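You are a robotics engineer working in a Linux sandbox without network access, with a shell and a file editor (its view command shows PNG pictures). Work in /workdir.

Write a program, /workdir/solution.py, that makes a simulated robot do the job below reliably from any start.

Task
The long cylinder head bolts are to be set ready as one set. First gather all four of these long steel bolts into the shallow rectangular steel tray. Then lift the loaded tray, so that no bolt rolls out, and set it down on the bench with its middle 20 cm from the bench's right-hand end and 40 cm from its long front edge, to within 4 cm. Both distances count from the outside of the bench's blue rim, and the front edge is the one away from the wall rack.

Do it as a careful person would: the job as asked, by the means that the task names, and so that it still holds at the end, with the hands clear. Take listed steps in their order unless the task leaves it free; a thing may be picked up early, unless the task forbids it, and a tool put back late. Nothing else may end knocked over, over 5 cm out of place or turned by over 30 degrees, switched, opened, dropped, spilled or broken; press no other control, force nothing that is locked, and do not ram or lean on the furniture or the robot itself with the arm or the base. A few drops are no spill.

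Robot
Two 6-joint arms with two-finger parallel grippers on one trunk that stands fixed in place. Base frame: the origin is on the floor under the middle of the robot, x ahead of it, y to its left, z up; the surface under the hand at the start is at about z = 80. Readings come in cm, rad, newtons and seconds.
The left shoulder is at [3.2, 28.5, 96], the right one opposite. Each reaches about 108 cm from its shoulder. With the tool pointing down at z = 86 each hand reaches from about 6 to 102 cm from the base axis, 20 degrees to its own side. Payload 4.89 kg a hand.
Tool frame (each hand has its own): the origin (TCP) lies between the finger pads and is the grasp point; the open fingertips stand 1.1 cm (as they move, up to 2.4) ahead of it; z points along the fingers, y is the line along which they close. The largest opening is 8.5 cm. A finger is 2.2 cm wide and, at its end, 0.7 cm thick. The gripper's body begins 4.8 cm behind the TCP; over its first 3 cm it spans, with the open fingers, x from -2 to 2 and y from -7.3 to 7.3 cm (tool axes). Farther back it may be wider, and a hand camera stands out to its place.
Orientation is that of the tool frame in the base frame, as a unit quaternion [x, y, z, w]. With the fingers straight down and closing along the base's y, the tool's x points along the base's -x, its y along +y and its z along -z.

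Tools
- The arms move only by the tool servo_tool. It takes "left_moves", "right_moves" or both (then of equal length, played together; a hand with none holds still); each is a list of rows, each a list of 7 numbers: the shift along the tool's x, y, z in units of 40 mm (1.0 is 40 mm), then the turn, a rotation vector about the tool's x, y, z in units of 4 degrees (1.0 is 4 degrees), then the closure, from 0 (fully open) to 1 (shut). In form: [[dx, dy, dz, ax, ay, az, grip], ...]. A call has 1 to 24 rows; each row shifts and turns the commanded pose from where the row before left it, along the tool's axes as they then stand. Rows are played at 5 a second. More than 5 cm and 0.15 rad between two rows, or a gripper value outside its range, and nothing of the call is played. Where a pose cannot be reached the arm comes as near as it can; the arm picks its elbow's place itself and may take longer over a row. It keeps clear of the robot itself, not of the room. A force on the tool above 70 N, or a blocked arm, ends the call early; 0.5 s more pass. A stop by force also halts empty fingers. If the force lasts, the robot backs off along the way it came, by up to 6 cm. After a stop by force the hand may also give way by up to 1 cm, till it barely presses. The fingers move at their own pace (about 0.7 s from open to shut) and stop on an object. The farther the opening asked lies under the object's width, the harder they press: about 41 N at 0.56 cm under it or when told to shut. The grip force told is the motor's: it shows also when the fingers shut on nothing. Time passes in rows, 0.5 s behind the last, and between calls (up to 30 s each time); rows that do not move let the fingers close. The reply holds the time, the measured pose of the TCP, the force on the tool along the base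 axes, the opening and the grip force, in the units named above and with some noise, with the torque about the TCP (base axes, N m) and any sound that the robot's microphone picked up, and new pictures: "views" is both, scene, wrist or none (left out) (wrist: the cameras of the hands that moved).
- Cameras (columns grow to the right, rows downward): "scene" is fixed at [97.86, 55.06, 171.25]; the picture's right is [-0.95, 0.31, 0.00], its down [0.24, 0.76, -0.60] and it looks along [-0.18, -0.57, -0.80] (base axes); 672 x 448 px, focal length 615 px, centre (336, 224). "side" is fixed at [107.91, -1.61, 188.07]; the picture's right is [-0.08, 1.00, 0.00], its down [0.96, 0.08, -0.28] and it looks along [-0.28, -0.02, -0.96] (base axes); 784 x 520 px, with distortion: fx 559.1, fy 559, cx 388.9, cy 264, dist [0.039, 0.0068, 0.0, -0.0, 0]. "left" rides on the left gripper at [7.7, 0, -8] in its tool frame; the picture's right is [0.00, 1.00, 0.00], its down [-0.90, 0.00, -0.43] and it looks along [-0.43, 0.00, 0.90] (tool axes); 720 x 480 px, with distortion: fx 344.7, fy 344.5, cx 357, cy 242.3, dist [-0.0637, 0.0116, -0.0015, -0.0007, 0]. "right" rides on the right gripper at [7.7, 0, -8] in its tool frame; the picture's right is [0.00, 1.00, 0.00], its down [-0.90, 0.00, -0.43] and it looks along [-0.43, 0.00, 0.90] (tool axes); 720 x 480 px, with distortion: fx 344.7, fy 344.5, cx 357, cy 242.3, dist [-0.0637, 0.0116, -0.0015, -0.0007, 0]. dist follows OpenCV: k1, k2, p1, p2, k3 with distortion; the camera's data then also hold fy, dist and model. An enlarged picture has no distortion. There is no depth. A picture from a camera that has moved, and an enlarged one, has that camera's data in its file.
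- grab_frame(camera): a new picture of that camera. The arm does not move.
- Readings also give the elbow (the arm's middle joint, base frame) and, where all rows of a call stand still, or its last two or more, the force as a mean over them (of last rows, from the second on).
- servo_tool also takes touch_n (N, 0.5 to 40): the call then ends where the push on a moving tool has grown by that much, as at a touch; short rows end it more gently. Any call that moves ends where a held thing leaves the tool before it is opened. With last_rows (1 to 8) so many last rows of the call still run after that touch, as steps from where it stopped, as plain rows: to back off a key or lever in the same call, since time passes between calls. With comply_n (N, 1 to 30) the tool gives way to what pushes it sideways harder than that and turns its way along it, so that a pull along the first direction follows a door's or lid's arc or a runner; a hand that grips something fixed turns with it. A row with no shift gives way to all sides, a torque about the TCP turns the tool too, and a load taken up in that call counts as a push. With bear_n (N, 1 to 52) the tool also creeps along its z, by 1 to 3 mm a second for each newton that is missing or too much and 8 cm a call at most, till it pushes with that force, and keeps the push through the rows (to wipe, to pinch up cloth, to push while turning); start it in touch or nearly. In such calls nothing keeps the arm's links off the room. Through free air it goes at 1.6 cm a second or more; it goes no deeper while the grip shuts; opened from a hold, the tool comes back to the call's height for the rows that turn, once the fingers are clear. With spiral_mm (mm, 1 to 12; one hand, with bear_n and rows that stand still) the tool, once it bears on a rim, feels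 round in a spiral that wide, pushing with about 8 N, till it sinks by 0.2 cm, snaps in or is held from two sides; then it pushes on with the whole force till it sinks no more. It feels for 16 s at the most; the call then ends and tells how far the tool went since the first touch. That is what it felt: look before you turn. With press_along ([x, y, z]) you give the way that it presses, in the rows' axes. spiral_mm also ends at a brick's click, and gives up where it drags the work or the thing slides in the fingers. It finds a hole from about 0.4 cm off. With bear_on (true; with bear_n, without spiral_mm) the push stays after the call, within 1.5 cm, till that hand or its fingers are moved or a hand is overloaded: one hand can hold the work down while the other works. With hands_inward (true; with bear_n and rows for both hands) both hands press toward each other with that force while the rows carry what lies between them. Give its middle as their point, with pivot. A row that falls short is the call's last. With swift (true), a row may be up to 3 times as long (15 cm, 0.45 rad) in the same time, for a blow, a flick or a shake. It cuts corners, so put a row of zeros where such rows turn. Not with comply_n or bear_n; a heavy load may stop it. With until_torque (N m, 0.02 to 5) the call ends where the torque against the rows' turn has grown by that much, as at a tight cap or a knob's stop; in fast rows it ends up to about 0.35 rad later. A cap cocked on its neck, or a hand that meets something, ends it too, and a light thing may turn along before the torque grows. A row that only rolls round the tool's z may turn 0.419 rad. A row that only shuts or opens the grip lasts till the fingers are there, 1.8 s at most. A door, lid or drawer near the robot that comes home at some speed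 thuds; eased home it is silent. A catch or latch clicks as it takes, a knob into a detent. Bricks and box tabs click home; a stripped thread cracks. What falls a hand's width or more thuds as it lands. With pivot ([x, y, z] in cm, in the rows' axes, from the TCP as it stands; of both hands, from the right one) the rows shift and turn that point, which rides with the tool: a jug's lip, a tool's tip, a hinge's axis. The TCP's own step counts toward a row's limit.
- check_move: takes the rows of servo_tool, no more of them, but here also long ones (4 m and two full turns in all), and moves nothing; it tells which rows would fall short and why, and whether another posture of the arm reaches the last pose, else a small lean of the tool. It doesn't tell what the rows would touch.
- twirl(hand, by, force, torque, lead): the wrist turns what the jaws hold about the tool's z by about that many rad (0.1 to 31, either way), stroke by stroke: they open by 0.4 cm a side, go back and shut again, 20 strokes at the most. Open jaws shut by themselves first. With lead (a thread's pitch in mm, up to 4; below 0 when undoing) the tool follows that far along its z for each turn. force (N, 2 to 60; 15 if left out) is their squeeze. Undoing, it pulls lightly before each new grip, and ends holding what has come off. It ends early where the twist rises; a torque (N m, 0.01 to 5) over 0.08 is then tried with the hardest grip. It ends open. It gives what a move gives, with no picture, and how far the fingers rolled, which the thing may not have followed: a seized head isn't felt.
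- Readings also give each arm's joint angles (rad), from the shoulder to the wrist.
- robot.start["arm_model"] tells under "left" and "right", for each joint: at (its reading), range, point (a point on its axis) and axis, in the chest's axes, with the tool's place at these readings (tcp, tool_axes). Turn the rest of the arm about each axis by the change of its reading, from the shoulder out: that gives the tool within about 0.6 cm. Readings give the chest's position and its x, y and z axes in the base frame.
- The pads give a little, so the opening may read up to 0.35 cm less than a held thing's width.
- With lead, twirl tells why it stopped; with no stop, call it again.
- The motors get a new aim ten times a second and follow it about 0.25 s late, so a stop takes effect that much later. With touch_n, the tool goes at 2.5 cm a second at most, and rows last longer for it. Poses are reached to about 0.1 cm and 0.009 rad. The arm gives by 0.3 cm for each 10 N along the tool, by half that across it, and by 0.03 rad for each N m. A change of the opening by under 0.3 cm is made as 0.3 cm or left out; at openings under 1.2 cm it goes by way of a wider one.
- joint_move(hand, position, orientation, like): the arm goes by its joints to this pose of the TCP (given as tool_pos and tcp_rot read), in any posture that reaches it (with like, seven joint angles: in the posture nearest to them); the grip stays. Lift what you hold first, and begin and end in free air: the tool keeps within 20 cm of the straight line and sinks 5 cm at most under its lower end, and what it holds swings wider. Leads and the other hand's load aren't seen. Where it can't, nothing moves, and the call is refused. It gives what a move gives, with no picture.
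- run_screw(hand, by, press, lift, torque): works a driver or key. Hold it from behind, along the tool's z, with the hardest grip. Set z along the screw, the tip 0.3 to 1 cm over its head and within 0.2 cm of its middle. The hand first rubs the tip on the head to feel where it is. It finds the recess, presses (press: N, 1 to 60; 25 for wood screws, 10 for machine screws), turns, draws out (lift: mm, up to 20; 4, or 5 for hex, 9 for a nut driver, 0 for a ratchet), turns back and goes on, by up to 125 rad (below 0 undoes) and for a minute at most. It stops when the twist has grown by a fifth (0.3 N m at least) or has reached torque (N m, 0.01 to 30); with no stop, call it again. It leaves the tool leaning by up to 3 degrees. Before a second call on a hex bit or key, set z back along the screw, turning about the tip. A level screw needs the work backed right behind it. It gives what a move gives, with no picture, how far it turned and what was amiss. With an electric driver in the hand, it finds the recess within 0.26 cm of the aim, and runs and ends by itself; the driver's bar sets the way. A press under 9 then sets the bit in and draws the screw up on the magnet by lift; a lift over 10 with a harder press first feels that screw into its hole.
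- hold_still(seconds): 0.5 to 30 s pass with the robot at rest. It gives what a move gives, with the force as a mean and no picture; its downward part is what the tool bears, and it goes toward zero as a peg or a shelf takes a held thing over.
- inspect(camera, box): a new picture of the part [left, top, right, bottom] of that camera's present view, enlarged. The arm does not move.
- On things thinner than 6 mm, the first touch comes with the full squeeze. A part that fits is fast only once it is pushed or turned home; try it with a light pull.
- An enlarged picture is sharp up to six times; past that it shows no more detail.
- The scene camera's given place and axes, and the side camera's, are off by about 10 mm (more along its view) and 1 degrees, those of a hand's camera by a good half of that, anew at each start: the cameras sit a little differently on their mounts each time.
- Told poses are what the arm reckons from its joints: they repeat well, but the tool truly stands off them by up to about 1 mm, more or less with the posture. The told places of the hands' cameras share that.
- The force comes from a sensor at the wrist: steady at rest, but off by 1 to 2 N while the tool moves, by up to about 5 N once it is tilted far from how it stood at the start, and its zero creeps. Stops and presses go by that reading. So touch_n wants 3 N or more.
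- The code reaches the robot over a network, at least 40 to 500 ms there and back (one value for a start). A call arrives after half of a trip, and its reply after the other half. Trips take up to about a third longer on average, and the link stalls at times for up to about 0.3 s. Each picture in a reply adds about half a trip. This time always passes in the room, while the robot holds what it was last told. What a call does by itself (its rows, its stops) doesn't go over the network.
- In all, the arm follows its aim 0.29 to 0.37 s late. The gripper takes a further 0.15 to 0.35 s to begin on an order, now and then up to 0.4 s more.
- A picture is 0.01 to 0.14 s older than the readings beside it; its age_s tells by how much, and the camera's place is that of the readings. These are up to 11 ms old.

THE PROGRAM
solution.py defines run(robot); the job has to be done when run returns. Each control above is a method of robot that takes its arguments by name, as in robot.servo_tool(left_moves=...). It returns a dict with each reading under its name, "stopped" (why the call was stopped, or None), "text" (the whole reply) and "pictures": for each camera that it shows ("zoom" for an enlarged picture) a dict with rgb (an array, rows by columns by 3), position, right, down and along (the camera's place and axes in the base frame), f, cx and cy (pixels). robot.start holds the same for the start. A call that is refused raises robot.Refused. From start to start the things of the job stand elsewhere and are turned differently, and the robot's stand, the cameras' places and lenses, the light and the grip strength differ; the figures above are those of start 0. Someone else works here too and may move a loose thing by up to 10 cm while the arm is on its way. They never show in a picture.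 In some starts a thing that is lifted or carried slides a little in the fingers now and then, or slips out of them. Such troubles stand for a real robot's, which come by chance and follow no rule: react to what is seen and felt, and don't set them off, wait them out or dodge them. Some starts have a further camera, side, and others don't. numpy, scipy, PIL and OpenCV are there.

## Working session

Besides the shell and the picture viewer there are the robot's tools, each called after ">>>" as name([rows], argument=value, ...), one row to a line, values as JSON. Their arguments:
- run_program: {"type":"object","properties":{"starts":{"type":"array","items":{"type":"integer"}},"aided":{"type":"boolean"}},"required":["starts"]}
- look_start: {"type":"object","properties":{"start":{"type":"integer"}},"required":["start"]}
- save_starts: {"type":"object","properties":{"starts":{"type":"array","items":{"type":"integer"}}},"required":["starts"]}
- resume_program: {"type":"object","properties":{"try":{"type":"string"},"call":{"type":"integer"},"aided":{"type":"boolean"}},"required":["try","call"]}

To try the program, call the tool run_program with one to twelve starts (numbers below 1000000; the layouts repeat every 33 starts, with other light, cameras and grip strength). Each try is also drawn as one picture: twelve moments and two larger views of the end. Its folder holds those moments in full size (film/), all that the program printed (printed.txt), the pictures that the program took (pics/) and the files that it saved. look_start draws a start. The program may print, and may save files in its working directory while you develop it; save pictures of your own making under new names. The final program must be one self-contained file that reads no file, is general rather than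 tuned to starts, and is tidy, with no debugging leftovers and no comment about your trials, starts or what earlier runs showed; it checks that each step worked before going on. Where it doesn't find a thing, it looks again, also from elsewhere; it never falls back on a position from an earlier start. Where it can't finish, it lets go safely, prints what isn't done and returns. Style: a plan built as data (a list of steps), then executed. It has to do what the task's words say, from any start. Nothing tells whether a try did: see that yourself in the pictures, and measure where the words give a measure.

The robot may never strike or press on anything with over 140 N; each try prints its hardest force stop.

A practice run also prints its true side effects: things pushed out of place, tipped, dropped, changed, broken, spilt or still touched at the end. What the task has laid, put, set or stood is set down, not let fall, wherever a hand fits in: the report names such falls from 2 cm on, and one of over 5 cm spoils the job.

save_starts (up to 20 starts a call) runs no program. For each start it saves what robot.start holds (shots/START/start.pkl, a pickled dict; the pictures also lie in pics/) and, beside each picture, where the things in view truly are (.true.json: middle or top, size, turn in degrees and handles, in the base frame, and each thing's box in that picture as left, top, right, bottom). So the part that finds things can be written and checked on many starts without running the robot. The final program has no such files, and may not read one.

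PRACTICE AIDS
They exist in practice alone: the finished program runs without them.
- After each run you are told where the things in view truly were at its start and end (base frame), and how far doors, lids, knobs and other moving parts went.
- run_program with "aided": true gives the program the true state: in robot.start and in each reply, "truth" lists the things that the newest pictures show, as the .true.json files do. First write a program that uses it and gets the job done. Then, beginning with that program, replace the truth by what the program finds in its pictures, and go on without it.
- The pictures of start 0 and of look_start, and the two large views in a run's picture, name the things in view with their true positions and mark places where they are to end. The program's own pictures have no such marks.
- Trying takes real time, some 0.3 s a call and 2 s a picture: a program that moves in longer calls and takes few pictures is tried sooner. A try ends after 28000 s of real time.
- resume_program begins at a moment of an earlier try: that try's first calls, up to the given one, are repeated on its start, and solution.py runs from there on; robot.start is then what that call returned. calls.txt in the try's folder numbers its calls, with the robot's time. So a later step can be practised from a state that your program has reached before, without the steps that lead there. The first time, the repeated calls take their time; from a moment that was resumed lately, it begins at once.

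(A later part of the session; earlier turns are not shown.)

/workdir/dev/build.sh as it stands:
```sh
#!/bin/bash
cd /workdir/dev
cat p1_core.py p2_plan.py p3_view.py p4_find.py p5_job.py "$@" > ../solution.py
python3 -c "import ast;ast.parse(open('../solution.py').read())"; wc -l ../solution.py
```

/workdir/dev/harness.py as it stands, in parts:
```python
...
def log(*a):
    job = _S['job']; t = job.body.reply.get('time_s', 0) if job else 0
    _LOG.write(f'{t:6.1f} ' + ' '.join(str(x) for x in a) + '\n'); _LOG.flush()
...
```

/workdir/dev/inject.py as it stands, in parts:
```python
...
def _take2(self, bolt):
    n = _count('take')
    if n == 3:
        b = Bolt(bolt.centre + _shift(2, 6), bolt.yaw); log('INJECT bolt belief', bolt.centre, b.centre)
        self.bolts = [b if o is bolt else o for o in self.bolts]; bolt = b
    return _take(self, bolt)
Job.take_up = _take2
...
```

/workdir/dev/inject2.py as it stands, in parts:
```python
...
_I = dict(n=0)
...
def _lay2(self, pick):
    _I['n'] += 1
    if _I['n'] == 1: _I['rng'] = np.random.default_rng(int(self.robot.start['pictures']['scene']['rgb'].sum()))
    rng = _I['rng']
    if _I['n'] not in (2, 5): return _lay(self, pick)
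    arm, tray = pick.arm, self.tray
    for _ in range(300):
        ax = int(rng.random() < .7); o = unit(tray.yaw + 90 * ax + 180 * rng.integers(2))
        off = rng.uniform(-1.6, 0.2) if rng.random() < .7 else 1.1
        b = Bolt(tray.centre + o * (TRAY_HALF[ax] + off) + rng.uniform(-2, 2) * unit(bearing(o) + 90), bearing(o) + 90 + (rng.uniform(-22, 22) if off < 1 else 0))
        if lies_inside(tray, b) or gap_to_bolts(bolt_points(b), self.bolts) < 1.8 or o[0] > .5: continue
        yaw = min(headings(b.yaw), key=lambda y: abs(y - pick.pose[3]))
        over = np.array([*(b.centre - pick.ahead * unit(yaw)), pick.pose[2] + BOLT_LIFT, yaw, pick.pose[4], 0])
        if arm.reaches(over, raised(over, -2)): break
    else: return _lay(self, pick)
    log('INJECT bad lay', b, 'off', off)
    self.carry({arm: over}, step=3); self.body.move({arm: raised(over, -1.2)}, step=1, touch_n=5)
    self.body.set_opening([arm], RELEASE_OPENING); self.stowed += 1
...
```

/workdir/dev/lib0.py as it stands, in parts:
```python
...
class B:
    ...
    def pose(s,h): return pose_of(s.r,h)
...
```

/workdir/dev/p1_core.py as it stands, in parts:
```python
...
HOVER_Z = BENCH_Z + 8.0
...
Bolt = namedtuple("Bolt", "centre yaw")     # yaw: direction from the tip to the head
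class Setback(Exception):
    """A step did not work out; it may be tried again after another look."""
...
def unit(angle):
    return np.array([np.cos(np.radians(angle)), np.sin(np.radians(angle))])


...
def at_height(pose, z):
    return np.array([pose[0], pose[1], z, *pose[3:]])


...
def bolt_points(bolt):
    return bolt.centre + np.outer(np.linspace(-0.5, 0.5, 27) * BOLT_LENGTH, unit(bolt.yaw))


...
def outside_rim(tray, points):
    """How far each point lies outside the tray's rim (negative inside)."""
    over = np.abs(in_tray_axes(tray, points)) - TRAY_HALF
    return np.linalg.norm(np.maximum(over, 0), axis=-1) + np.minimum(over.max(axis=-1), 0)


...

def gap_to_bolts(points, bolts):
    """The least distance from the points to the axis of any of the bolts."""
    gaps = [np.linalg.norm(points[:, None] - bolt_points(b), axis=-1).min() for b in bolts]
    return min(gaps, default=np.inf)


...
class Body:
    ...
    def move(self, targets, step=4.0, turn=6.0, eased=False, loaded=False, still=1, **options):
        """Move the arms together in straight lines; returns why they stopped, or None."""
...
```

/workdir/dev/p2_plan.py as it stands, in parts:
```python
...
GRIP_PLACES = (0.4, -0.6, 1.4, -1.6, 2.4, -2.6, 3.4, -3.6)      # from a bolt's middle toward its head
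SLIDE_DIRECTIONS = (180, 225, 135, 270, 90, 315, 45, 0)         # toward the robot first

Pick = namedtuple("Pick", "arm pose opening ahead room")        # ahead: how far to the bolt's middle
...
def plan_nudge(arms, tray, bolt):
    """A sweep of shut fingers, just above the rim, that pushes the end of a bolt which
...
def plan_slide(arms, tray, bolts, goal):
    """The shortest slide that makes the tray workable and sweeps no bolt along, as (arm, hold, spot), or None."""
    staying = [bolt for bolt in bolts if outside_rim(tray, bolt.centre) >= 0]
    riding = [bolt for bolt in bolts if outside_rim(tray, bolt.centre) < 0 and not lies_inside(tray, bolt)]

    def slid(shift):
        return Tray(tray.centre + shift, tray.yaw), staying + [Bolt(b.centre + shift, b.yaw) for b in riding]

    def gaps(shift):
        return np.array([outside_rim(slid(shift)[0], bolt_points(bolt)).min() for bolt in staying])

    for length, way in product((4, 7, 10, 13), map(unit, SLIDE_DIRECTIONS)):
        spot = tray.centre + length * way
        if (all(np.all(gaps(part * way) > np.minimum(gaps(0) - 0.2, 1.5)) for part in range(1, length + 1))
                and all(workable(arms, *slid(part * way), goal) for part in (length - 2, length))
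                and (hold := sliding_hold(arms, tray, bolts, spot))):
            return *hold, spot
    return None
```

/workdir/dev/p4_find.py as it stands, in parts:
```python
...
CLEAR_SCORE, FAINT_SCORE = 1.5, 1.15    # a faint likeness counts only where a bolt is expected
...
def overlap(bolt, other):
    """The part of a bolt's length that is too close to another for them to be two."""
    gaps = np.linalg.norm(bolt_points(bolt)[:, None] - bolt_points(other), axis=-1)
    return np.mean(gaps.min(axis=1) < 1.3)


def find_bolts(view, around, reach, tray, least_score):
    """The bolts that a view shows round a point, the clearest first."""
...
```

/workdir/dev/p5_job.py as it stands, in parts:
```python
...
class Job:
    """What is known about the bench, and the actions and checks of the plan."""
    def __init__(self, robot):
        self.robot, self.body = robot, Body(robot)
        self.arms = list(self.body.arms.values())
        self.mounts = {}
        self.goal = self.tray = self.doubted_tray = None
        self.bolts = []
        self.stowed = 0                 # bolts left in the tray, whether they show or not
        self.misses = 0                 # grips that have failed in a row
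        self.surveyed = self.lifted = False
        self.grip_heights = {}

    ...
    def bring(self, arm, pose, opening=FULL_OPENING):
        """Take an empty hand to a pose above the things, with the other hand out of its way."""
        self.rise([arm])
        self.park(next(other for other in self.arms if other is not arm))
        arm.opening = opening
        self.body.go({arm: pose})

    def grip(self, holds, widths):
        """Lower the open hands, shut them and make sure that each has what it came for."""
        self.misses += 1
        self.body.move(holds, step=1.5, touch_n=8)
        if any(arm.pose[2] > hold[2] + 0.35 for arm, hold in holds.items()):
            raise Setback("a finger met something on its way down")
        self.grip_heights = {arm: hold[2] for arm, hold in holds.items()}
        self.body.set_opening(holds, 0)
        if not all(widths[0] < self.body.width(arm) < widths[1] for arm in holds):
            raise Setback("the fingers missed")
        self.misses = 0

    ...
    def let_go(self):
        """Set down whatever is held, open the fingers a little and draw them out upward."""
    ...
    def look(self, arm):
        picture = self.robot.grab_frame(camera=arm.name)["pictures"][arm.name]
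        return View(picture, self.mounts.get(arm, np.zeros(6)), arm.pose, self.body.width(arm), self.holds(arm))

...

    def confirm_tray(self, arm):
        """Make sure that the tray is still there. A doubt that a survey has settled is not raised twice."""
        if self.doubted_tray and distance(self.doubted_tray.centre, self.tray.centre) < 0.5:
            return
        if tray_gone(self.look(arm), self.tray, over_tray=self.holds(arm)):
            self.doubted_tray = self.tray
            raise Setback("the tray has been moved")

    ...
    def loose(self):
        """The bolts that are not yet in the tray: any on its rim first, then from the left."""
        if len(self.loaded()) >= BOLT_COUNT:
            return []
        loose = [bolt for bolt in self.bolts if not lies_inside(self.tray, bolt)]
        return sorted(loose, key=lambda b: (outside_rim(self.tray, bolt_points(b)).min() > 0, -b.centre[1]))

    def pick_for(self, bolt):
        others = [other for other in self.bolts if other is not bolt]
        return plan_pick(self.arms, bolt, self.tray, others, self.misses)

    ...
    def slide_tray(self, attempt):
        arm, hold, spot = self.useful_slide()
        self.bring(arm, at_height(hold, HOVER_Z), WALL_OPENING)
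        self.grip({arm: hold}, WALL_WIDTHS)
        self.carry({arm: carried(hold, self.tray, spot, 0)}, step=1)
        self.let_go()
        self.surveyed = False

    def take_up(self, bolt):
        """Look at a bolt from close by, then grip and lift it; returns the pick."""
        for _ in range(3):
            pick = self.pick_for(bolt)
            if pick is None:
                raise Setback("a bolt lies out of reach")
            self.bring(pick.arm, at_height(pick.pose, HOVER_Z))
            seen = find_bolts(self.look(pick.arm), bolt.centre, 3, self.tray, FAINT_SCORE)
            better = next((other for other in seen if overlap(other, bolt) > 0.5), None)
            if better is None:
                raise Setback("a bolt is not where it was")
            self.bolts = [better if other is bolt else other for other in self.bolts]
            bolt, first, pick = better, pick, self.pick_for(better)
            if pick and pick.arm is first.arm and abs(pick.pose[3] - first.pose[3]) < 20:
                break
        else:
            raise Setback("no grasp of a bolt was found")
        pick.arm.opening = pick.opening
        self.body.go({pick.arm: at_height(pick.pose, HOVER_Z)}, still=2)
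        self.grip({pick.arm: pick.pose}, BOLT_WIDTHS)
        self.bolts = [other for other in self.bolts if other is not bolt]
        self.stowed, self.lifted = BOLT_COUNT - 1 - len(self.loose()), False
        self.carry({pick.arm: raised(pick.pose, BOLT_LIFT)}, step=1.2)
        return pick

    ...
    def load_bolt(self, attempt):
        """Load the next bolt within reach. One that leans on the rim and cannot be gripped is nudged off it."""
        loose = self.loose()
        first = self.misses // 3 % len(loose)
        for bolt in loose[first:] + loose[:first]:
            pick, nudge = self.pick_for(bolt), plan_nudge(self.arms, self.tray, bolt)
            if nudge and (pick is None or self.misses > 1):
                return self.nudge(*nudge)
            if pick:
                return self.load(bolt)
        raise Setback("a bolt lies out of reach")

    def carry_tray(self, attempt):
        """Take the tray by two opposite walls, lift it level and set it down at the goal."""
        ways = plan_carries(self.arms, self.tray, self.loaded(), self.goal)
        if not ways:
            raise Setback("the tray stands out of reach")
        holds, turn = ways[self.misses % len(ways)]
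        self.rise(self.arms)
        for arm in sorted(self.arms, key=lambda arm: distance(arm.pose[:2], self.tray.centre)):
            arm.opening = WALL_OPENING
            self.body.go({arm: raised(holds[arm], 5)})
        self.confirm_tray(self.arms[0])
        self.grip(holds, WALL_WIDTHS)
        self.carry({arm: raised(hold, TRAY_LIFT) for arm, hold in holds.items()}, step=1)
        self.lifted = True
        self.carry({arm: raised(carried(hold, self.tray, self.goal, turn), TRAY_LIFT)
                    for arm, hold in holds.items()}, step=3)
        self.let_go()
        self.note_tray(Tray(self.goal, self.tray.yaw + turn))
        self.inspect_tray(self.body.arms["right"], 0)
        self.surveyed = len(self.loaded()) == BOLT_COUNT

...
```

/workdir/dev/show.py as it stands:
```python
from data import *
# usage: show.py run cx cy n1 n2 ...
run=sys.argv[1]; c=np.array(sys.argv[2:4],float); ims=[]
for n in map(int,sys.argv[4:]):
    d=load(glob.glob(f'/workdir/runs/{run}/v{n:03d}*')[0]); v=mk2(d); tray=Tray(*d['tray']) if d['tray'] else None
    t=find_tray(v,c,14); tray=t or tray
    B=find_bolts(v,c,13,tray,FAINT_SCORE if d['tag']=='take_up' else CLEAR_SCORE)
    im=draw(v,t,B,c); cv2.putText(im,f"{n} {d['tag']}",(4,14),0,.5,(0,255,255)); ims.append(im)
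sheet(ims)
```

```bash
cd /workdir/dev; python3 - <<'E'
s=open('p2_plan.py').read()
s=s.replace('''SLIDE_DIRECTIONS = (180, 225, 135, 270, 90, 315, 45, 0)         # toward the robot first
''','')
s=s.replace('''    for length, way in product((4, 7, 10, 13), map(unit, SLIDE_DIRECTIONS)):
''','''    toward_robot_first = sorted(map(unit, tray.yaw + np.arange(0, 360, 45)), key=lambda way: way[0])
    for length, way in product((4, 7, 10, 13), toward_robot_first):
''')
open('p2_plan.py','w').write(s)
s=open('inject2.py').read()
s=s.replace("off = rng.uniform(-1.6, 0.2) if rng.random() < .7 else 1.1","off = rng.uniform(-2.2, -.9)").replace("(rng.uniform(-22, 22) if off < 1 else 0)","rng.choice([-1, 1]) * rng.uniform(28, 60)").replace(" or o[0] > .5","")
s=s.replace("not in (2, 5)","not in (1, 3)")
s+='''
_load = Job.load_bolt
def _load2(self, attempt):
    if plan_nudge(self.arms, self.tray, self.loose()[0]) and attempt < 3 and _I.get('last') != _I['n']:
        _I['last'] = _I['n']; self.misses = 2; log('INJECT force nudge')
    return _load(self, attempt)
Job.load_bolt = _load2
'''
open('inject3.py','w').write(s)
E
./build.sh harness.py inject3.py
```

```text
1307 ../solution.py
```

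>>> run_program(starts=[0,6,8,16,20])

```text
start 0: the program ran to its end; ended at 279 s after 128 calls; force stops 0; side effects: none; picture: runs/012_start0/film.png
truly, at the start (base frame, cm): cylinder head bolt middle [73.5, 14.0, 80.7], turned -90.0 degrees; cam cap tray top [91.6, 8.1, 80.3], turned 77.0 degrees; cylinder head bolt middle [73.5, 4.0, 80.7], turned -90.0 degrees; cylinder head bolt middle [73.5, -6.0, 80.7], turned -90.0 degrees; cylinder head bolt middle [73.5, -16.0, 80.7], turned -90.0 degrees; cam cap tray middle [91.6, 8.1, 81.1], turned 77.0 degrees; far end of the workbench top [85.0, -1.0, 80.0], turned -90.0 degrees
truly, at the end (base frame, cm): cylinder head bolt middle [93.1, -18.5, 81.1], turned 77.0 degrees; cam cap tray top [88.9, -17.0, 80.3], turned 77.0 degrees; cylinder head bolt middle [90.5, -17.8, 81.1], turned 77.0 degrees; cylinder head bolt middle [87.9, -17.0, 81.1], turned -13.0 degrees; cylinder head bolt middle [85.2, -16.2, 81.1], turned -13.0 degrees; cam cap tray middle [88.9, -17.0, 81.1], turned 77.0 degrees; far end of the workbench top [85.0, -1.0, 80.0], turned -90.0 degrees; socket middle [110.0, -26.0, 81.4], turned -90.0 degrees
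Done: the loaded tray stands 0.3 cm from its place.

start 6: the program ran to its end; ended at 261 s after 126 calls; force stops 0; side effects: none; picture: runs/012_start6/film.png
truly, at the start (base frame, cm): cylinder head bolt middle [68.5, 14.0, 80.7], turned -90.0 degrees; cam cap tray top [86.3, 7.1, 80.3], turned 77.0 degrees; cylinder head bolt middle [68.5, 4.0, 80.7], turned -90.0 degrees; cylinder head bolt middle [68.5, -6.0, 80.7], turned -90.0 degrees; cylinder head bolt middle [68.5, -16.0, 80.7], turned -90.0 degrees; cam cap tray middle [86.3, 7.1, 81.1], turned 77.0 degrees; far end of the workbench top [80.0, -1.0, 80.0], turned -90.0 degrees
truly, at the end (base frame, cm): cylinder head bolt middle [88.3, -17.3, 81.2], turned 165.0 degrees; cam cap tray top [84.1, -16.8, 80.3], turned 77.0 degrees; cylinder head bolt middle [85.4, -17.6, 81.2], turned -12.0 degrees; cylinder head bolt middle [82.8, -16.6, 81.1], turned -13.0 degrees; cylinder head bolt middle [79.9, -16.0, 81.1], turned -13.0 degrees; cam cap tray middle [84.1, -16.8, 81.1], turned 77.0 degrees; far end of the workbench top [80.0, -1.0, 80.0], turned -90.0 degrees; socket middle [105.0, -26.0, 81.4], turned -90.0 degrees
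Done: the loaded tray stands 0.3 cm from its place.

start 8: the program ran to its end; ended at 230 s after 111 calls; force stops 0; side effects: none; picture: runs/012_start8/film.png
truly, at the start (base frame, cm): cylinder head bolt middle [78.5, 9.0, 80.7], turned -90.0 degrees; cam cap tray top [97.3, 2.7, 80.3], turned -86.0 degrees; cylinder head bolt middle [78.5, -1.0, 80.7], turned -90.0 degrees; cylinder head bolt middle [78.5, -11.0, 80.7], turned -90.0 degrees; cylinder head bolt middle [78.5, -21.0, 80.7], turned -90.0 degrees; cam cap tray middle [97.3, 2.7, 81.1], turned -86.0 degrees; far end of the workbench top [90.0, -6.0, 80.0], turned -90.0 degrees
truly, at the end (base frame, cm): cylinder head bolt middle [98.6, -21.9, 81.1], turned 5.0 degrees; cam cap tray top [94.1, -22.0, 80.3], turned -86.0 degrees; cylinder head bolt middle [96.7, -21.8, 81.2], turned -176.0 degrees; cylinder head bolt middle [94.4, -21.8, 81.2], turned -175.0 degrees; cylinder head bolt middle [91.5, -21.8, 81.1], turned -176.0 degrees; cam cap tray middle [94.1, -22.0, 81.1], turned -86.0 degrees; far end of the workbench top [90.0, -6.0, 80.0], turned -90.0 degrees; socket middle [115.0, -31.0, 81.4], turned -90.0 degrees
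Done: the loaded tray stands 0.2 cm from its place.

start 16: the program ran to its end; ended at 263 s after 128 calls; force stops 0; side effects: none; picture: runs/012_start16/film.png
truly, at the start (base frame, cm): cylinder head bolt middle [73.5, 14.0, 80.7], turned -90.0 degrees; cam cap tray top [91.5, 8.7, 80.3], turned 0.0 degrees; cylinder head bolt middle [73.5, 4.0, 80.7], turned -90.0 degrees; cylinder head bolt middle [73.5, -6.0, 80.7], turned -90.0 degrees; cylinder head bolt middle [73.5, -16.0, 80.7], turned -90.0 degrees; cam cap tray middle [91.5, 8.7, 81.1], turned 0.0 degrees; far end of the workbench top [85.0, -1.0, 80.0], turned -90.0 degrees; used oil filter middle [103.2, 56.0, 110.0], turned -115.0 degrees
truly, at the end (base frame, cm): cylinder head bolt middle [85.3, -20.7, 81.1], turned -98.0 degrees; cam cap tray top [88.7, -16.9, 80.3], turned -7.0 degrees; cylinder head bolt middle [87.9, -18.4, 81.1], turned -7.0 degrees; cylinder head bolt middle [88.6, -15.8, 81.1], turned -97.0 degrees; cylinder head bolt middle [89.0, -13.1, 81.1], turned -97.0 degrees; cam cap tray middle [88.7, -16.9, 81.1], turned -7.0 degrees; far end of the workbench top [85.0, -1.0, 80.0], turned -90.0 degrees; socket middle [110.0, -26.0, 81.4], turned -90.0 degrees
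Done: the loaded tray stands 0.2 cm from its place.

start 20: the program ran to its end; ended at 374 s after 163 calls; force stops 0; side effects: none; picture: runs/012_start20/film.png
truly, at the start (base frame, cm): cylinder head bolt middle [73.5, 9.0, 80.7], turned -90.0 degrees; cam cap tray top [91.0, 4.0, 80.3], turned -90.0 degrees; cylinder head bolt middle [73.5, -1.0, 80.7], turned -90.0 degrees; cylinder head bolt middle [73.5, -11.0, 80.7], turned -90.0 degrees; cylinder head bolt middle [73.5, -21.0, 80.7], turned -90.0 degrees; cam cap tray middle [91.0, 4.0, 81.1], turned -90.0 degrees; far end of the workbench top [85.0, -6.0, 80.0], turned -90.0 degrees
truly, at the end (base frame, cm): cylinder head bolt middle [94.9, -24.6, 81.2], turned 173.0 degrees; cam cap tray top [89.2, -21.8, 80.3], turned -95.0 degrees; cylinder head bolt middle [92.8, -21.5, 81.2], turned 172.0 degrees; cylinder head bolt middle [90.0, -22.0, 81.1], turned -4.0 degrees; cylinder head bolt middle [87.4, -21.4, 81.1], turned 175.0 degrees; cam cap tray middle [89.2, -21.8, 81.1], turned -95.0 degrees; far end of the workbench top [85.0, -6.0, 80.0], turned -90.0 degrees; socket middle [110.0, -31.0, 81.4], turned -90.0 degrees
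Setback in 'lay bolt 1 in the tray': a bolt is not where it was
Setback in 'lay bolt 1 in the tray': a bolt lies out of reach
Setback in 'lay bolt 1 in the tray': a bolt lies out of reach
Setback in 'lay bolt 1 in the tray': a bolt lies out of reach
Done: the loaded tray stands 0.3 cm from its place.
```

```bash
cd /workdir/runs; for n in 0 6 8 16; do echo == $n; grep -v "^ *[0-9.]* *look" 012_start$n/log.txt | cut -c1-150 | awk '/INJECT bad/{p=8} p>0{print; p--}'; done; echo == 20;  cut -c1-150 012_start20/log.txt | awk '/INJECT bad/{q++} q==1{print}' | head -70
```

```text
== 0
  47.7 INJECT bad lay Bolt(centre=array([85.69,  8.84]), yaw=np.float64(199.31453410520942)) off -1.7917158679597245
  51.6   move [('left', array([-0.01,  0.01,  0.  ]), 0.93)] 
  57.1    -> tray [91.4   8.03] 77.0 (85.4,8.5,22) (73.2,-6.0,0) (73.3,-15.9,-2) (73.8,4.1,0) stowed 1 cpu 3.0
  57.1 INJECT force nudge
  57.1 load_bolt 1
  64.7   move [('left', array([-0.  ,  0.01,  0.  ]), 0.0)] 
  68.7   move [('left', array([-0.01, -0.01, -0.01]), 0.0)] 
  72.2    -> tray [91.38  8.05] 77.0 (89.3,7.0,42i) (73.2,-6.0,0) (73.3,-15.9,-2) (73.8,4.1,0) stowed 1 cpu 2.3
 117.2 INJECT bad lay Bolt(centre=array([86.55, 11.01]), yaw=np.float64(218.53923050039816)) off -2.134143422660859
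 121.8   move [('left', array([-0.  , -0.01, -0.01]), 0.93)] 
 127.3    -> tray [91.4   8.07] 77.0 (86.6,10.9,40) (95.6,6.4,78i) (73.2,-6.0,0) (73.3,-15.9,-2) stowed 2 cpu 2.9
 127.3 INJECT force nudge
 127.3 load_bolt 1
 135.2   move [('left', array([-0.  ,  0.01,  0.01]), 0.0)] 
 138.6   move [('left', array([-0.01,  0.01,  0.  ]), 0.0)] 
 142.1    -> tray [91.35  8.09] 77.0 (95.7,6.8,78i) (89.0,9.9,50i) (73.2,-6.0,0) (73.3,-15.9,-2) stowed 2 cpu 2.4
== 6
  46.8 INJECT bad lay Bolt(centre=array([80.32,  6.49]), yaw=np.float64(316.5820959705755)) off -1.8639673723379842
  51.4   move [('left', array([ 0.01, -0.01,  0.03]), 0.92)] 
  56.6    -> tray [86.18  7.09] 77.0 (80.3,6.5,-45) (68.8,4.1,0) (68.8,-6.0,0) (68.8,-15.9,-2) stowed 1 cpu 2.6
  56.6 INJECT force nudge
  56.6 load_bolt 1
  63.8   move [('left', array([0.01, 0.02, 0.01]), 0.0)] 
  67.7   move [('left', array([0.02, 0.02, 0.02]), 0.0)] 
  71.1    -> tray [86.25  7.09] 77.0 (83.4,7.2,-70i) (68.8,4.1,0) (68.8,-6.0,0) (68.8,-15.9,-2) stowed 1 cpu 1.8
 115.1 INJECT bad lay Bolt(centre=array([80.26,  6.58]), yaw=np.float64(223.51249896765017)) off -1.8429223521246354
 119.6   move [('left', array([-0.01, -0.  ,  0.01]), 0.92)] 
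 125.1    -> tray [86.26  7.14] 77.0 (80.4,5.9,48) (90.6,6.8,-105i) (68.8,-6.0,0) (68.8,-15.9,-2) stowed 2 cpu 2.8
 125.1 INJECT force nudge
 125.1 load_bolt 1
 133.0   move [('left', array([ 0.01, -0.01,  0.01]), 0.0)] 
 136.2   move [('left', array([ 0.01, -0.01,  0.01]), 0.0)] 
 139.6    -> tray [86.23  7.08] 77.0 (81.4,5.1,58i) (90.6,6.6,-102i) (68.8,-6.0,0) (68.8,-15.9,-2) stowed 2 cpu 2.2
== 8
 105.9 INJECT bad lay Bolt(centre=array([91.44,  2.58]), yaw=np.float64(-30.983103444166744)) off -1.7771144284367923
 110.2   move [('left', array([-0.  ,  0.  , -0.03]), 0.91)] 
 115.3    -> tray [97.19  2.58] 94.0 (102.0,2.2,95i) (99.9,2.7,-85i) (92.0,2.1,-30) (78.6,-21.1,-2) stowed 3 cpu 2.9
 115.3 INJECT force nudge
 115.3 load_bolt 1
 126.7   move [('left', array([ 0.01, -0.01, -0.01]), 0.0)] 
 130.3   move [('left', array([-0.03, -0.01, -0.01]), 0.0)] 
 133.6    -> tray [97.24  2.68] 94.0 (101.8,2.6,95i) (99.9,2.4,-85i) (92.9,4.2,-55) (78.6,-21.1,-2) stowed 3 cpu 2.1
== 16
  45.9 INJECT bad lay Bolt(centre=array([90.39, 14.01]), yaw=np.float64(219.12703611293716)) off -2.0763559705269254
  50.3   move [('left', array([0.01, 0.01, 0.01]), 0.92)] 
  55.3    -> tray [91.46  8.67] 0.0 (90.8,13.7,38) (73.5,4.0,0) (73.9,-6.0,0) (73.4,-16.0,-2) stowed 1 cpu 2.9
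  55.3 INJECT force nudge
  55.3 load_bolt 1
  63.0   move [('left', array([ 0.  ,  0.  , -0.01]), 0.0)] 
  66.1   move [('left', array([-0.01, -0.  , -0.01]), 0.0)] 
  69.2    -> tray [90.35  5.31] 172.8 (90.0,10.3,30) (73.5,4.0,0) (73.9,-6.0,0) (73.4,-16.0,-2) stowed 1 cpu 1.9
 111.5 INJECT bad lay Bolt(centre=array([92.63, 10.92]), yaw=np.float64(127.8609541364235)) off -1.6729902373634817
 116.7   move [('left', array([0.  , 0.02, 0.  ]), 0.92)] 
 121.9    -> tray [90.35  5.34] 172.8 (87.2,1.3,-8i) (92.8,11.2,-55) (73.9,-6.0,0) (73.4,-16.0,-2) stowed 2 cpu 2.8
 121.9 INJECT force nudge
 121.9 load_bolt 1
 132.2   move [('left', array([0.01, 0.02, 0.01]), 0.0)] 
 136.2   move [('left', array([-0.01,  0.02, -0.  ]), 0.0)] 
 139.5    -> tray [90.4   5.28] 172.8 (87.0,1.3,-8i) (90.3,8.8,-32i) (73.9,-6.0,0) (73.4,-16.0,-2) stowed 2 cpu 1.8
== 20
  48.1 INJECT bad lay Bolt(centre=array([89.69, 12.07]), yaw=np.float64(227.63723694386047)) off -1.759186524754561
  53.0   move [('left', array([ 0.  ,  0.01, -0.01]), 0.93)] 
  58.3   look 14 inspect_tray left [ 88.69   9.87 102.19  47.63  -9.26 -14.18]
  58.3    -> tray [90.92  3.91] 90.0 (90.1,12.3,45) (73.9,-1.0,0) (73.4,-11.0,0) (73.5,-21.0,-2) stowed 1 cpu 2.7
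  58.3 INJECT force nudge
  58.3 load_bolt 1
  65.6   move [('left', array([-0., -0.,  0.]), 0.0)] 
  69.3   move [('left', array([-0.01,  0.  ,  0.01]), 0.0)] 
  72.5   look 15 inspect_tray left [ 89.15   9.6  102.31  89.96 -16.14  -4.6 ]
  72.5    -> tray [90.06  0.28] 85.8 (89.3,7.7,35) (90.1,12.3,45) (73.9,-1.0,0) (73.4,-11.0,0) (73.5,-21.0,-2) stowed 1 cpu 2.0
  72.5 load_bolt 2
  77.0   look 16 take_up left [91.11 13.29 87.99 44.93 10.02  0.1 ]
  77.0    -> tray [90.06  0.28] 85.8 (89.3,7.7,35) (90.1,12.3,45) (73.9,-1.0,0) (73.4,-11.0,0) (73.5,-21.0,-2) stowed 1 cpu 0.4
  77.0 Setback in 'lay bolt 1 in the tray': a bolt is not where it was
  77.0 survey 0
  80.2   look 17 survey left [ 74.65   4.24 111.6   -0.12  -1.03  -7.72]
  86.9   look 18 inspect_tray left [ 83.42   0.52 102.17 -60.05   6.84  13.84]
  86.9    -> tray [89.98  0.16] 85.2 (90.0,7.8,32) (73.9,-1.0,0) (73.3,-21.0,-2) (73.4,-11.0,0) stowed 1 cpu 6.8
  86.9 load_bolt 3
  92.8   look 19 take_up left [88.67  6.9  87.99 32.51  9.95  0.04]
 101.2   look 20 take_up right [88.75  6.77 87.96 37.43 19.92 -0.07]
 101.2    -> tray [89.98  0.16] 85.2 (92.3,9.8,38) (73.9,-1.0,0) (73.3,-21.0,-2) (73.4,-11.0,0) stowed 1 cpu 0.9
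 101.2 Setback in 'lay bolt 1 in the tray': a bolt lies out of reach
 101.2 survey 0
 109.1   look 21 survey left [ 74.64   4.25 111.56   0.06  -1.11  -7.62]
 116.0   look 22 inspect_tray left [ 83.49   0.43 102.18 -60.02   6.82  13.82]
 116.0    -> tray [89.94  0.16] 85.2 (90.0,7.8,32) (73.9,-1.1,0) (73.9,-11.1,0) (73.5,-21.0,-2) stowed 1 cpu 7.4
 116.0 load_bolt 4
 122.3   look 23 take_up left [88.67  6.88 87.99 32.47  9.93 -0.03]
 130.8   look 24 take_up right [88.72  6.78 87.99 37.51 19.95  0.02]
 130.8    -> tray [89.94  0.16] 85.2 (92.2,9.8,38) (73.9,-1.1,0) (73.9,-11.1,0) (73.5,-21.0,-2) stowed 1 cpu 1.0
 130.8 Setback in 'lay bolt 1 in the tray': a bolt lies out of reach
 130.8 survey 0
 138.6   look 25 survey left [ 74.66   4.24 111.58   0.02  -1.11  -7.58]
 145.7   look 26 inspect_tray left [ 83.49   0.46 102.21 -60.01   6.91  13.8 ]
 145.7    -> tray [89.95  0.19] 85.2 (90.0,7.8,32) (73.9,-1.0,0) (73.5,-21.0,-2) (73.4,-11.0,0) stowed 1 cpu 7.0
 145.7 load_bolt 5
 152.0   look 27 take_up left [88.66  6.91 88.01 32.5   9.94  0.  ]
 160.5   look 28 take_up right [88.73  6.81 87.98 37.53 20.    0.04]
 160.5    -> tray [89.95  0.19] 85.2 (92.3,9.7,38) (73.9,-1.0,0) (73.5,-21.0,-2) (73.4,-11.0,0) stowed 1 cpu 0.9
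 160.5 Setback in 'lay bolt 1 in the tray': a bolt lies out of reach
 160.5 survey 0
 168.3   look 29 survey left [ 74.65   4.22 111.56  -0.05  -1.03  -7.62]
 176.2   look 30 inspect_tray left [ 83.43   0.47 102.17 -59.98   6.81  13.77]
 176.2    -> tray [89.93  0.16] 85.2 (90.2,7.9,32) (73.9,-1.0,0) (73.8,-21.0,-2) (73.4,-11.0,0) stowed 1 cpu 7.6
 176.2 load_bolt 6
 182.4   look 31 take_up left [87.97  6.47 88.   32.51  0.04  0.02]
 188.2   move [('left', array([ 0.01, -0.  ,  0.  ]), 2.2)] 
 196.1   look 32 confirm_tray left [ 93.48  -7.76  84.65  85.25   0.   -25.  ]
 200.6   move [('left', array([ 0.  , -0.02, -0.01]), 0.96)] 
 206.2   look 33 inspect_tray left [ 86.9    6.78 101.93  85.23 -17.71  -9.29]
 206.2    -> tray [90.05  0.28] 85.2 (95.8,-2.9,85i) (73.9,-1.0,0) (73.8,-21.0,-2) (73.4,-11.0,0) stowed 1 cpu 3.1
 206.2 load_bolt 0
 212.2   look 34 take_up left [74.28 -0.99 88.   -0.03  0.   -0.07]
 218.2   move [('left', array([ 0.01,  0.01, -0.01]), 4.64)] 
```

```bash
cd /workdir/dev; python3 show.py 012_start20 90 5 18 19 20 31
```

```text
(no output)
```

View /workdir/dev/m1.png

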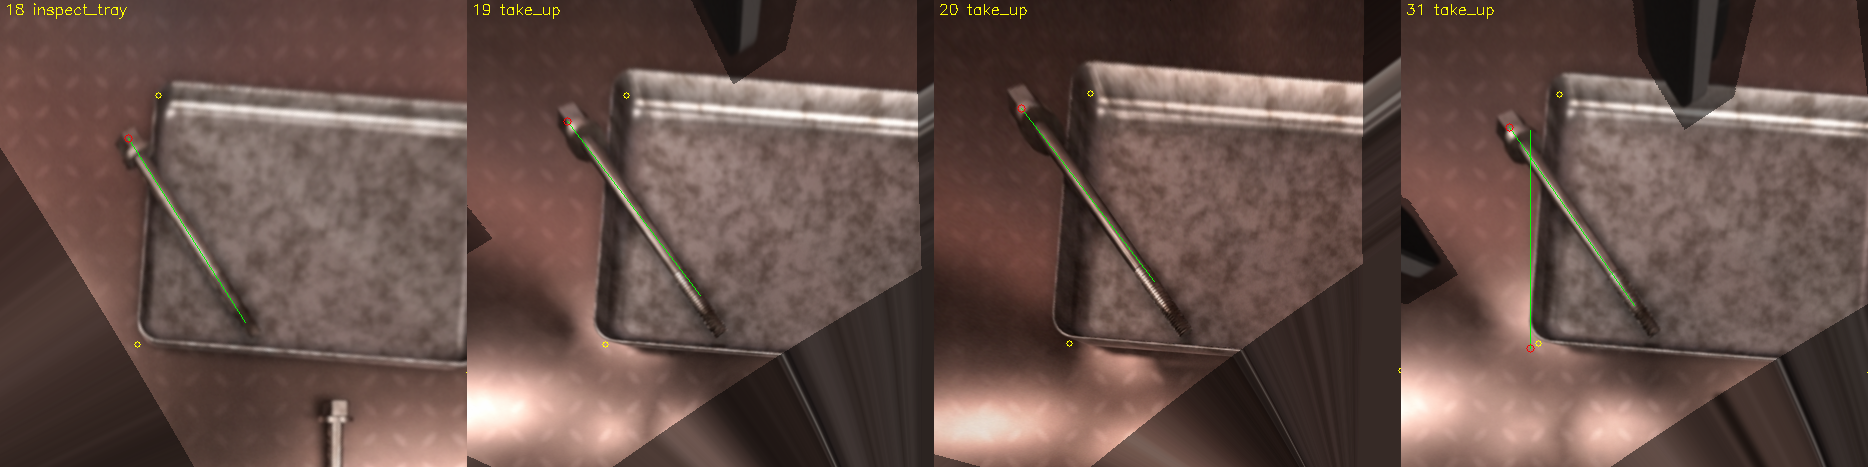

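```bash
cd /workdir/dev; python3 - <<'E'
s=open('p1_core.py').read()
s=s.replace('''def gap_to_bolts(''','''def leans_on_rim(tray, bolt):
    outside = outside_rim(tray, bolt_points(bolt))
    return outside.min() < 0 <= outside.max()


def gap_to_bolts(''')
open('p1_core.py','w').write(s)
s=open('p5_job.py').read()
s=s.replace('''        self.misses += 1
        self.body.move(holds''','''        self.body.move(holds''')
s=s.replace("        self.misses = 0                 # grips that have failed in a row\n","        self.misses = 0                 # setbacks since the last good grip; they vary the next one\n")
s=s.replace('''        self.surveyed = False
        try:
            self.let_go()''','''        self.surveyed = False
        self.misses += 1
        try:
            self.let_go()''')
s=s.replace("ways[self.misses % len(ways)]","ways[self.misses // 2 % len(ways)]").replace("self.misses // 3 % len(loose)","self.misses // 4 % len(loose)").replace("self.misses > 1)","self.misses > 2)")
s=s.replace("key=lambda b: (outside_rim(self.tray, bolt_points(b)).min() > 0, -b.centre[1]))","key=lambda bolt: (not leans_on_rim(self.tray, bolt), -bolt.centre[1]))")
old=s[s.index('    def take_up('):s.index('        pick.arm.opening = pick.opening')]
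new='''    def take_up(self, bolt):
        """Look at a bolt from close by, then grip and lift it; returns the pick."""
        pick = self.pick_for(bolt)
        for _ in range(3):
            self.bring(pick.arm, at_height(pick.pose, HOVER_Z))
            bolt = self.look_closely(pick.arm, bolt)
            first, pick = pick, self.pick_for(bolt)
            if pick is None:
                raise Setback("a bolt lies out of reach")
            if pick.arm is first.arm and abs(pick.pose[3] - first.pose[3]) < 20:
                break
        else:
            raise Setback("no grasp of a bolt was found")
'''
s=s.replace(old,new)
s=s.replace('''    def confirm_tray(self, arm):''','''    def look_closely(self, arm, bolt):
        """Take over, and return, a bolt's exact place as the hand above it sees it."""
        seen = find_bolts(self.look(arm), bolt.centre, 4.5, self.tray, FAINT_SCORE)
        better = next((other for other in seen if overlap(other, bolt) > 0.5), None)
        if better is None:
            raise Setback("a bolt is not where it was")
        if leans_on_rim(self.tray, bolt):       # its raised end makes it look longer than it is
            way = unit(better.yaw)
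            better = Bolt(better.centre + (bolt.centre - better.centre) @ way * way, better.yaw)
        self.bolts = [better if other is bolt else other for other in self.bolts]
        return better

    def confirm_tray(self, arm):''')
open('p5_job.py','w').write(s)
s=open('inject3.py').read()
s=s[:s.index('\n_load = Job.load_bolt')]+'\n'
open('inject4.py','w').write(s)
s=open('inject.py').read()
s=s.replace("        self.bolts = [b if o is bolt else o for o in self.bolts]; bolt = b\n","        old = self.bolts; self.bolts = [b if o is bolt else o for o in self.bolts]\n        if self.pick_for(b): bolt = b\n        else: self.bolts = old\n")
open('inject.py','w').write(s)
E
./build.sh harness.py inject4.py
```

```text
1314 ../solution.py
```

>>> run_program(starts=[20,16,3,14])

```text
start 20: the program ran to its end; ended at 245 s after 115 calls; force stops 0; side effects: none; picture: runs/013_start20/film.png
truly, at the start (base frame, cm): cylinder head bolt middle [73.5, 9.0, 80.7], turned -90.0 degrees; cam cap tray top [91.0, 4.0, 80.3], turned -90.0 degrees; cylinder head bolt middle [73.5, -1.0, 80.7], turned -90.0 degrees; cylinder head bolt middle [73.5, -11.0, 80.7], turned -90.0 degrees; cylinder head bolt middle [73.5, -21.0, 80.7], turned -90.0 degrees; cam cap tray middle [91.0, 4.0, 81.1], turned -90.0 degrees; far end of the workbench top [85.0, -6.0, 80.0], turned -90.0 degrees
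truly, at the end (base frame, cm): cylinder head bolt middle [93.2, -22.3, 81.1], turned 4.0 degrees; cam cap tray top [89.1, -21.8, 80.3], turned -90.0 degrees; cylinder head bolt middle [90.2, -22.3, 81.2], turned 178.0 degrees; cylinder head bolt middle [87.5, -21.7, 81.1], turned -180.0 degrees; cylinder head bolt middle [84.7, -21.5, 81.1], turned -180.0 degrees; cam cap tray middle [89.1, -21.8, 81.1], turned -90.0 degrees; far end of the workbench top [85.0, -6.0, 80.0], turned -90.0 degrees; socket middle [110.0, -31.0, 81.4], turned -90.0 degrees
Done: the loaded tray stands 0.2 cm from its place.

start 16: the program ran to its end; ended at 307 s after 151 calls; force stops 0; side effects: none; picture: runs/013_start16/film.png
truly, at the start (base frame, cm): cylinder head bolt middle [73.5, 14.0, 80.7], turned -90.0 degrees; cam cap tray top [91.5, 8.7, 80.3], turned 0.0 degrees; cylinder head bolt middle [73.5, 4.0, 80.7], turned -90.0 degrees; cylinder head bolt middle [73.5, -6.0, 80.7], turned -90.0 degrees; cylinder head bolt middle [73.5, -16.0, 80.7], turned -90.0 degrees; cam cap tray middle [91.5, 8.7, 81.1], turned 0.0 degrees; far end of the workbench top [85.0, -1.0, 80.0], turned -90.0 degrees; used oil filter middle [103.2, 56.0, 110.0], turned -115.0 degrees
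truly, at the end (base frame, cm): cylinder head bolt middle [87.7, -21.3, 81.2], turned -89.0 degrees; cam cap tray top [88.9, -16.9, 80.3], turned 0.0 degrees; cylinder head bolt middle [87.9, -18.9, 81.1], turned -1.0 degrees; cylinder head bolt middle [88.5, -16.4, 81.1], turned -91.0 degrees; cylinder head bolt middle [88.8, -13.7, 81.1], turned -90.0 degrees; cam cap tray middle [88.9, -16.9, 81.1], turned 0.0 degrees; far end of the workbench top [85.0, -1.0, 80.0], turned -90.0 degrees; socket middle [110.0, -26.0, 81.4], turned -90.0 degrees
Setback in 'lay bolt 2 in the tray': stopped in row 6 (left hand): the held thing left the tool; the commanded
Setback in 'lay bolt 4 in the tray': stopped in row 6 (left hand): the held thing left the tool; the commanded
Setback in 'lay bolt 4 in the tray': stopped in row 7 (left hand): the held thing left the tool; the commanded
Done: the loaded tray stands 0.1 cm from its place.

start 3: the program ran to its end; ended at 243 s after 115 calls; force stops 0; side effects: none; picture: runs/013_start3/film.png
truly, at the start (base frame, cm): cylinder head bolt middle [73.5, 9.0, 80.7], turned -90.0 degrees; cam cap tray top [90.4, 5.1, 80.3], turned -86.0 degrees; cylinder head bolt middle [73.5, -1.0, 80.7], turned -90.0 degrees; cylinder head bolt middle [73.5, -11.0, 80.7], turned -90.0 degrees; cylinder head bolt middle [73.5, -21.0, 80.7], turned -90.0 degrees; cam cap tray middle [90.4, 5.1, 81.1], turned -86.0 degrees; far end of the workbench top [85.0, -6.0, 80.0], turned -90.0 degrees
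truly, at the end (base frame, cm): cylinder head bolt middle [93.3, -22.7, 81.2], turned -177.0 degrees; cam cap tray top [89.1, -22.1, 80.3], turned -85.0 degrees; cylinder head bolt middle [90.3, -21.7, 81.1], turned -174.0 degrees; cylinder head bolt middle [87.5, -22.4, 81.1], turned -175.0 degrees; cylinder head bolt middle [84.8, -22.3, 81.1], turned -175.0 degrees; cam cap tray middle [89.1, -22.1, 81.1], turned -85.0 degrees; far end of the workbench top [85.0, -6.0, 80.0], turned -90.0 degrees; socket middle [110.0, -31.0, 81.4], turned -90.0 degrees
Done: the loaded tray stands 0.2 cm from its place.

start 14: the program ran to its end; ended at 219 s after 94 calls; force stops 0; side effects: none; picture: runs/013_start14/film.png
truly, at the start (base frame, cm): cylinder head bolt middle [78.5, 14.0, 80.7], turned -90.0 degrees; cam cap tray top [97.7, 10.1, 80.3], turned -101.0 degrees; cylinder head bolt middle [78.5, 4.0, 80.7], turned -90.0 degrees; cylinder head bolt middle [78.5, -6.0, 80.7], turned -90.0 degrees; cylinder head bolt middle [78.5, -16.0, 80.7], turned -90.0 degrees; cam cap tray middle [97.7, 10.1, 81.1], turned -101.0 degrees; far end of the workbench top [90.0, -1.0, 80.0], turned -90.0 degrees
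truly, at the end (base frame, cm): cylinder head bolt middle [98.1, -17.7, 81.1], turned -10.0 degrees; cam cap tray top [93.9, -16.7, 80.3], turned -100.0 degrees; cylinder head bolt middle [96.1, -17.2, 81.2], turned -9.0 degrees; cylinder head bolt middle [93.6, -16.6, 81.1], turned -10.0 degrees; cylinder head bolt middle [91.2, -16.3, 81.1], turned -10.0 degrees; cam cap tray middle [93.9, -16.7, 81.1], turned -100.0 degrees; far end of the workbench top [90.0, -1.0, 80.0], turned -90.0 degrees; socket middle [115.0, -26.0, 81.4], turned -90.0 degrees
Done: the loaded tray stands 0.2 cm from its place.
```

```bash
cd /workdir/dev; ./build.sh harness.py inject.py
```

```text
1349 ../solution.py
```

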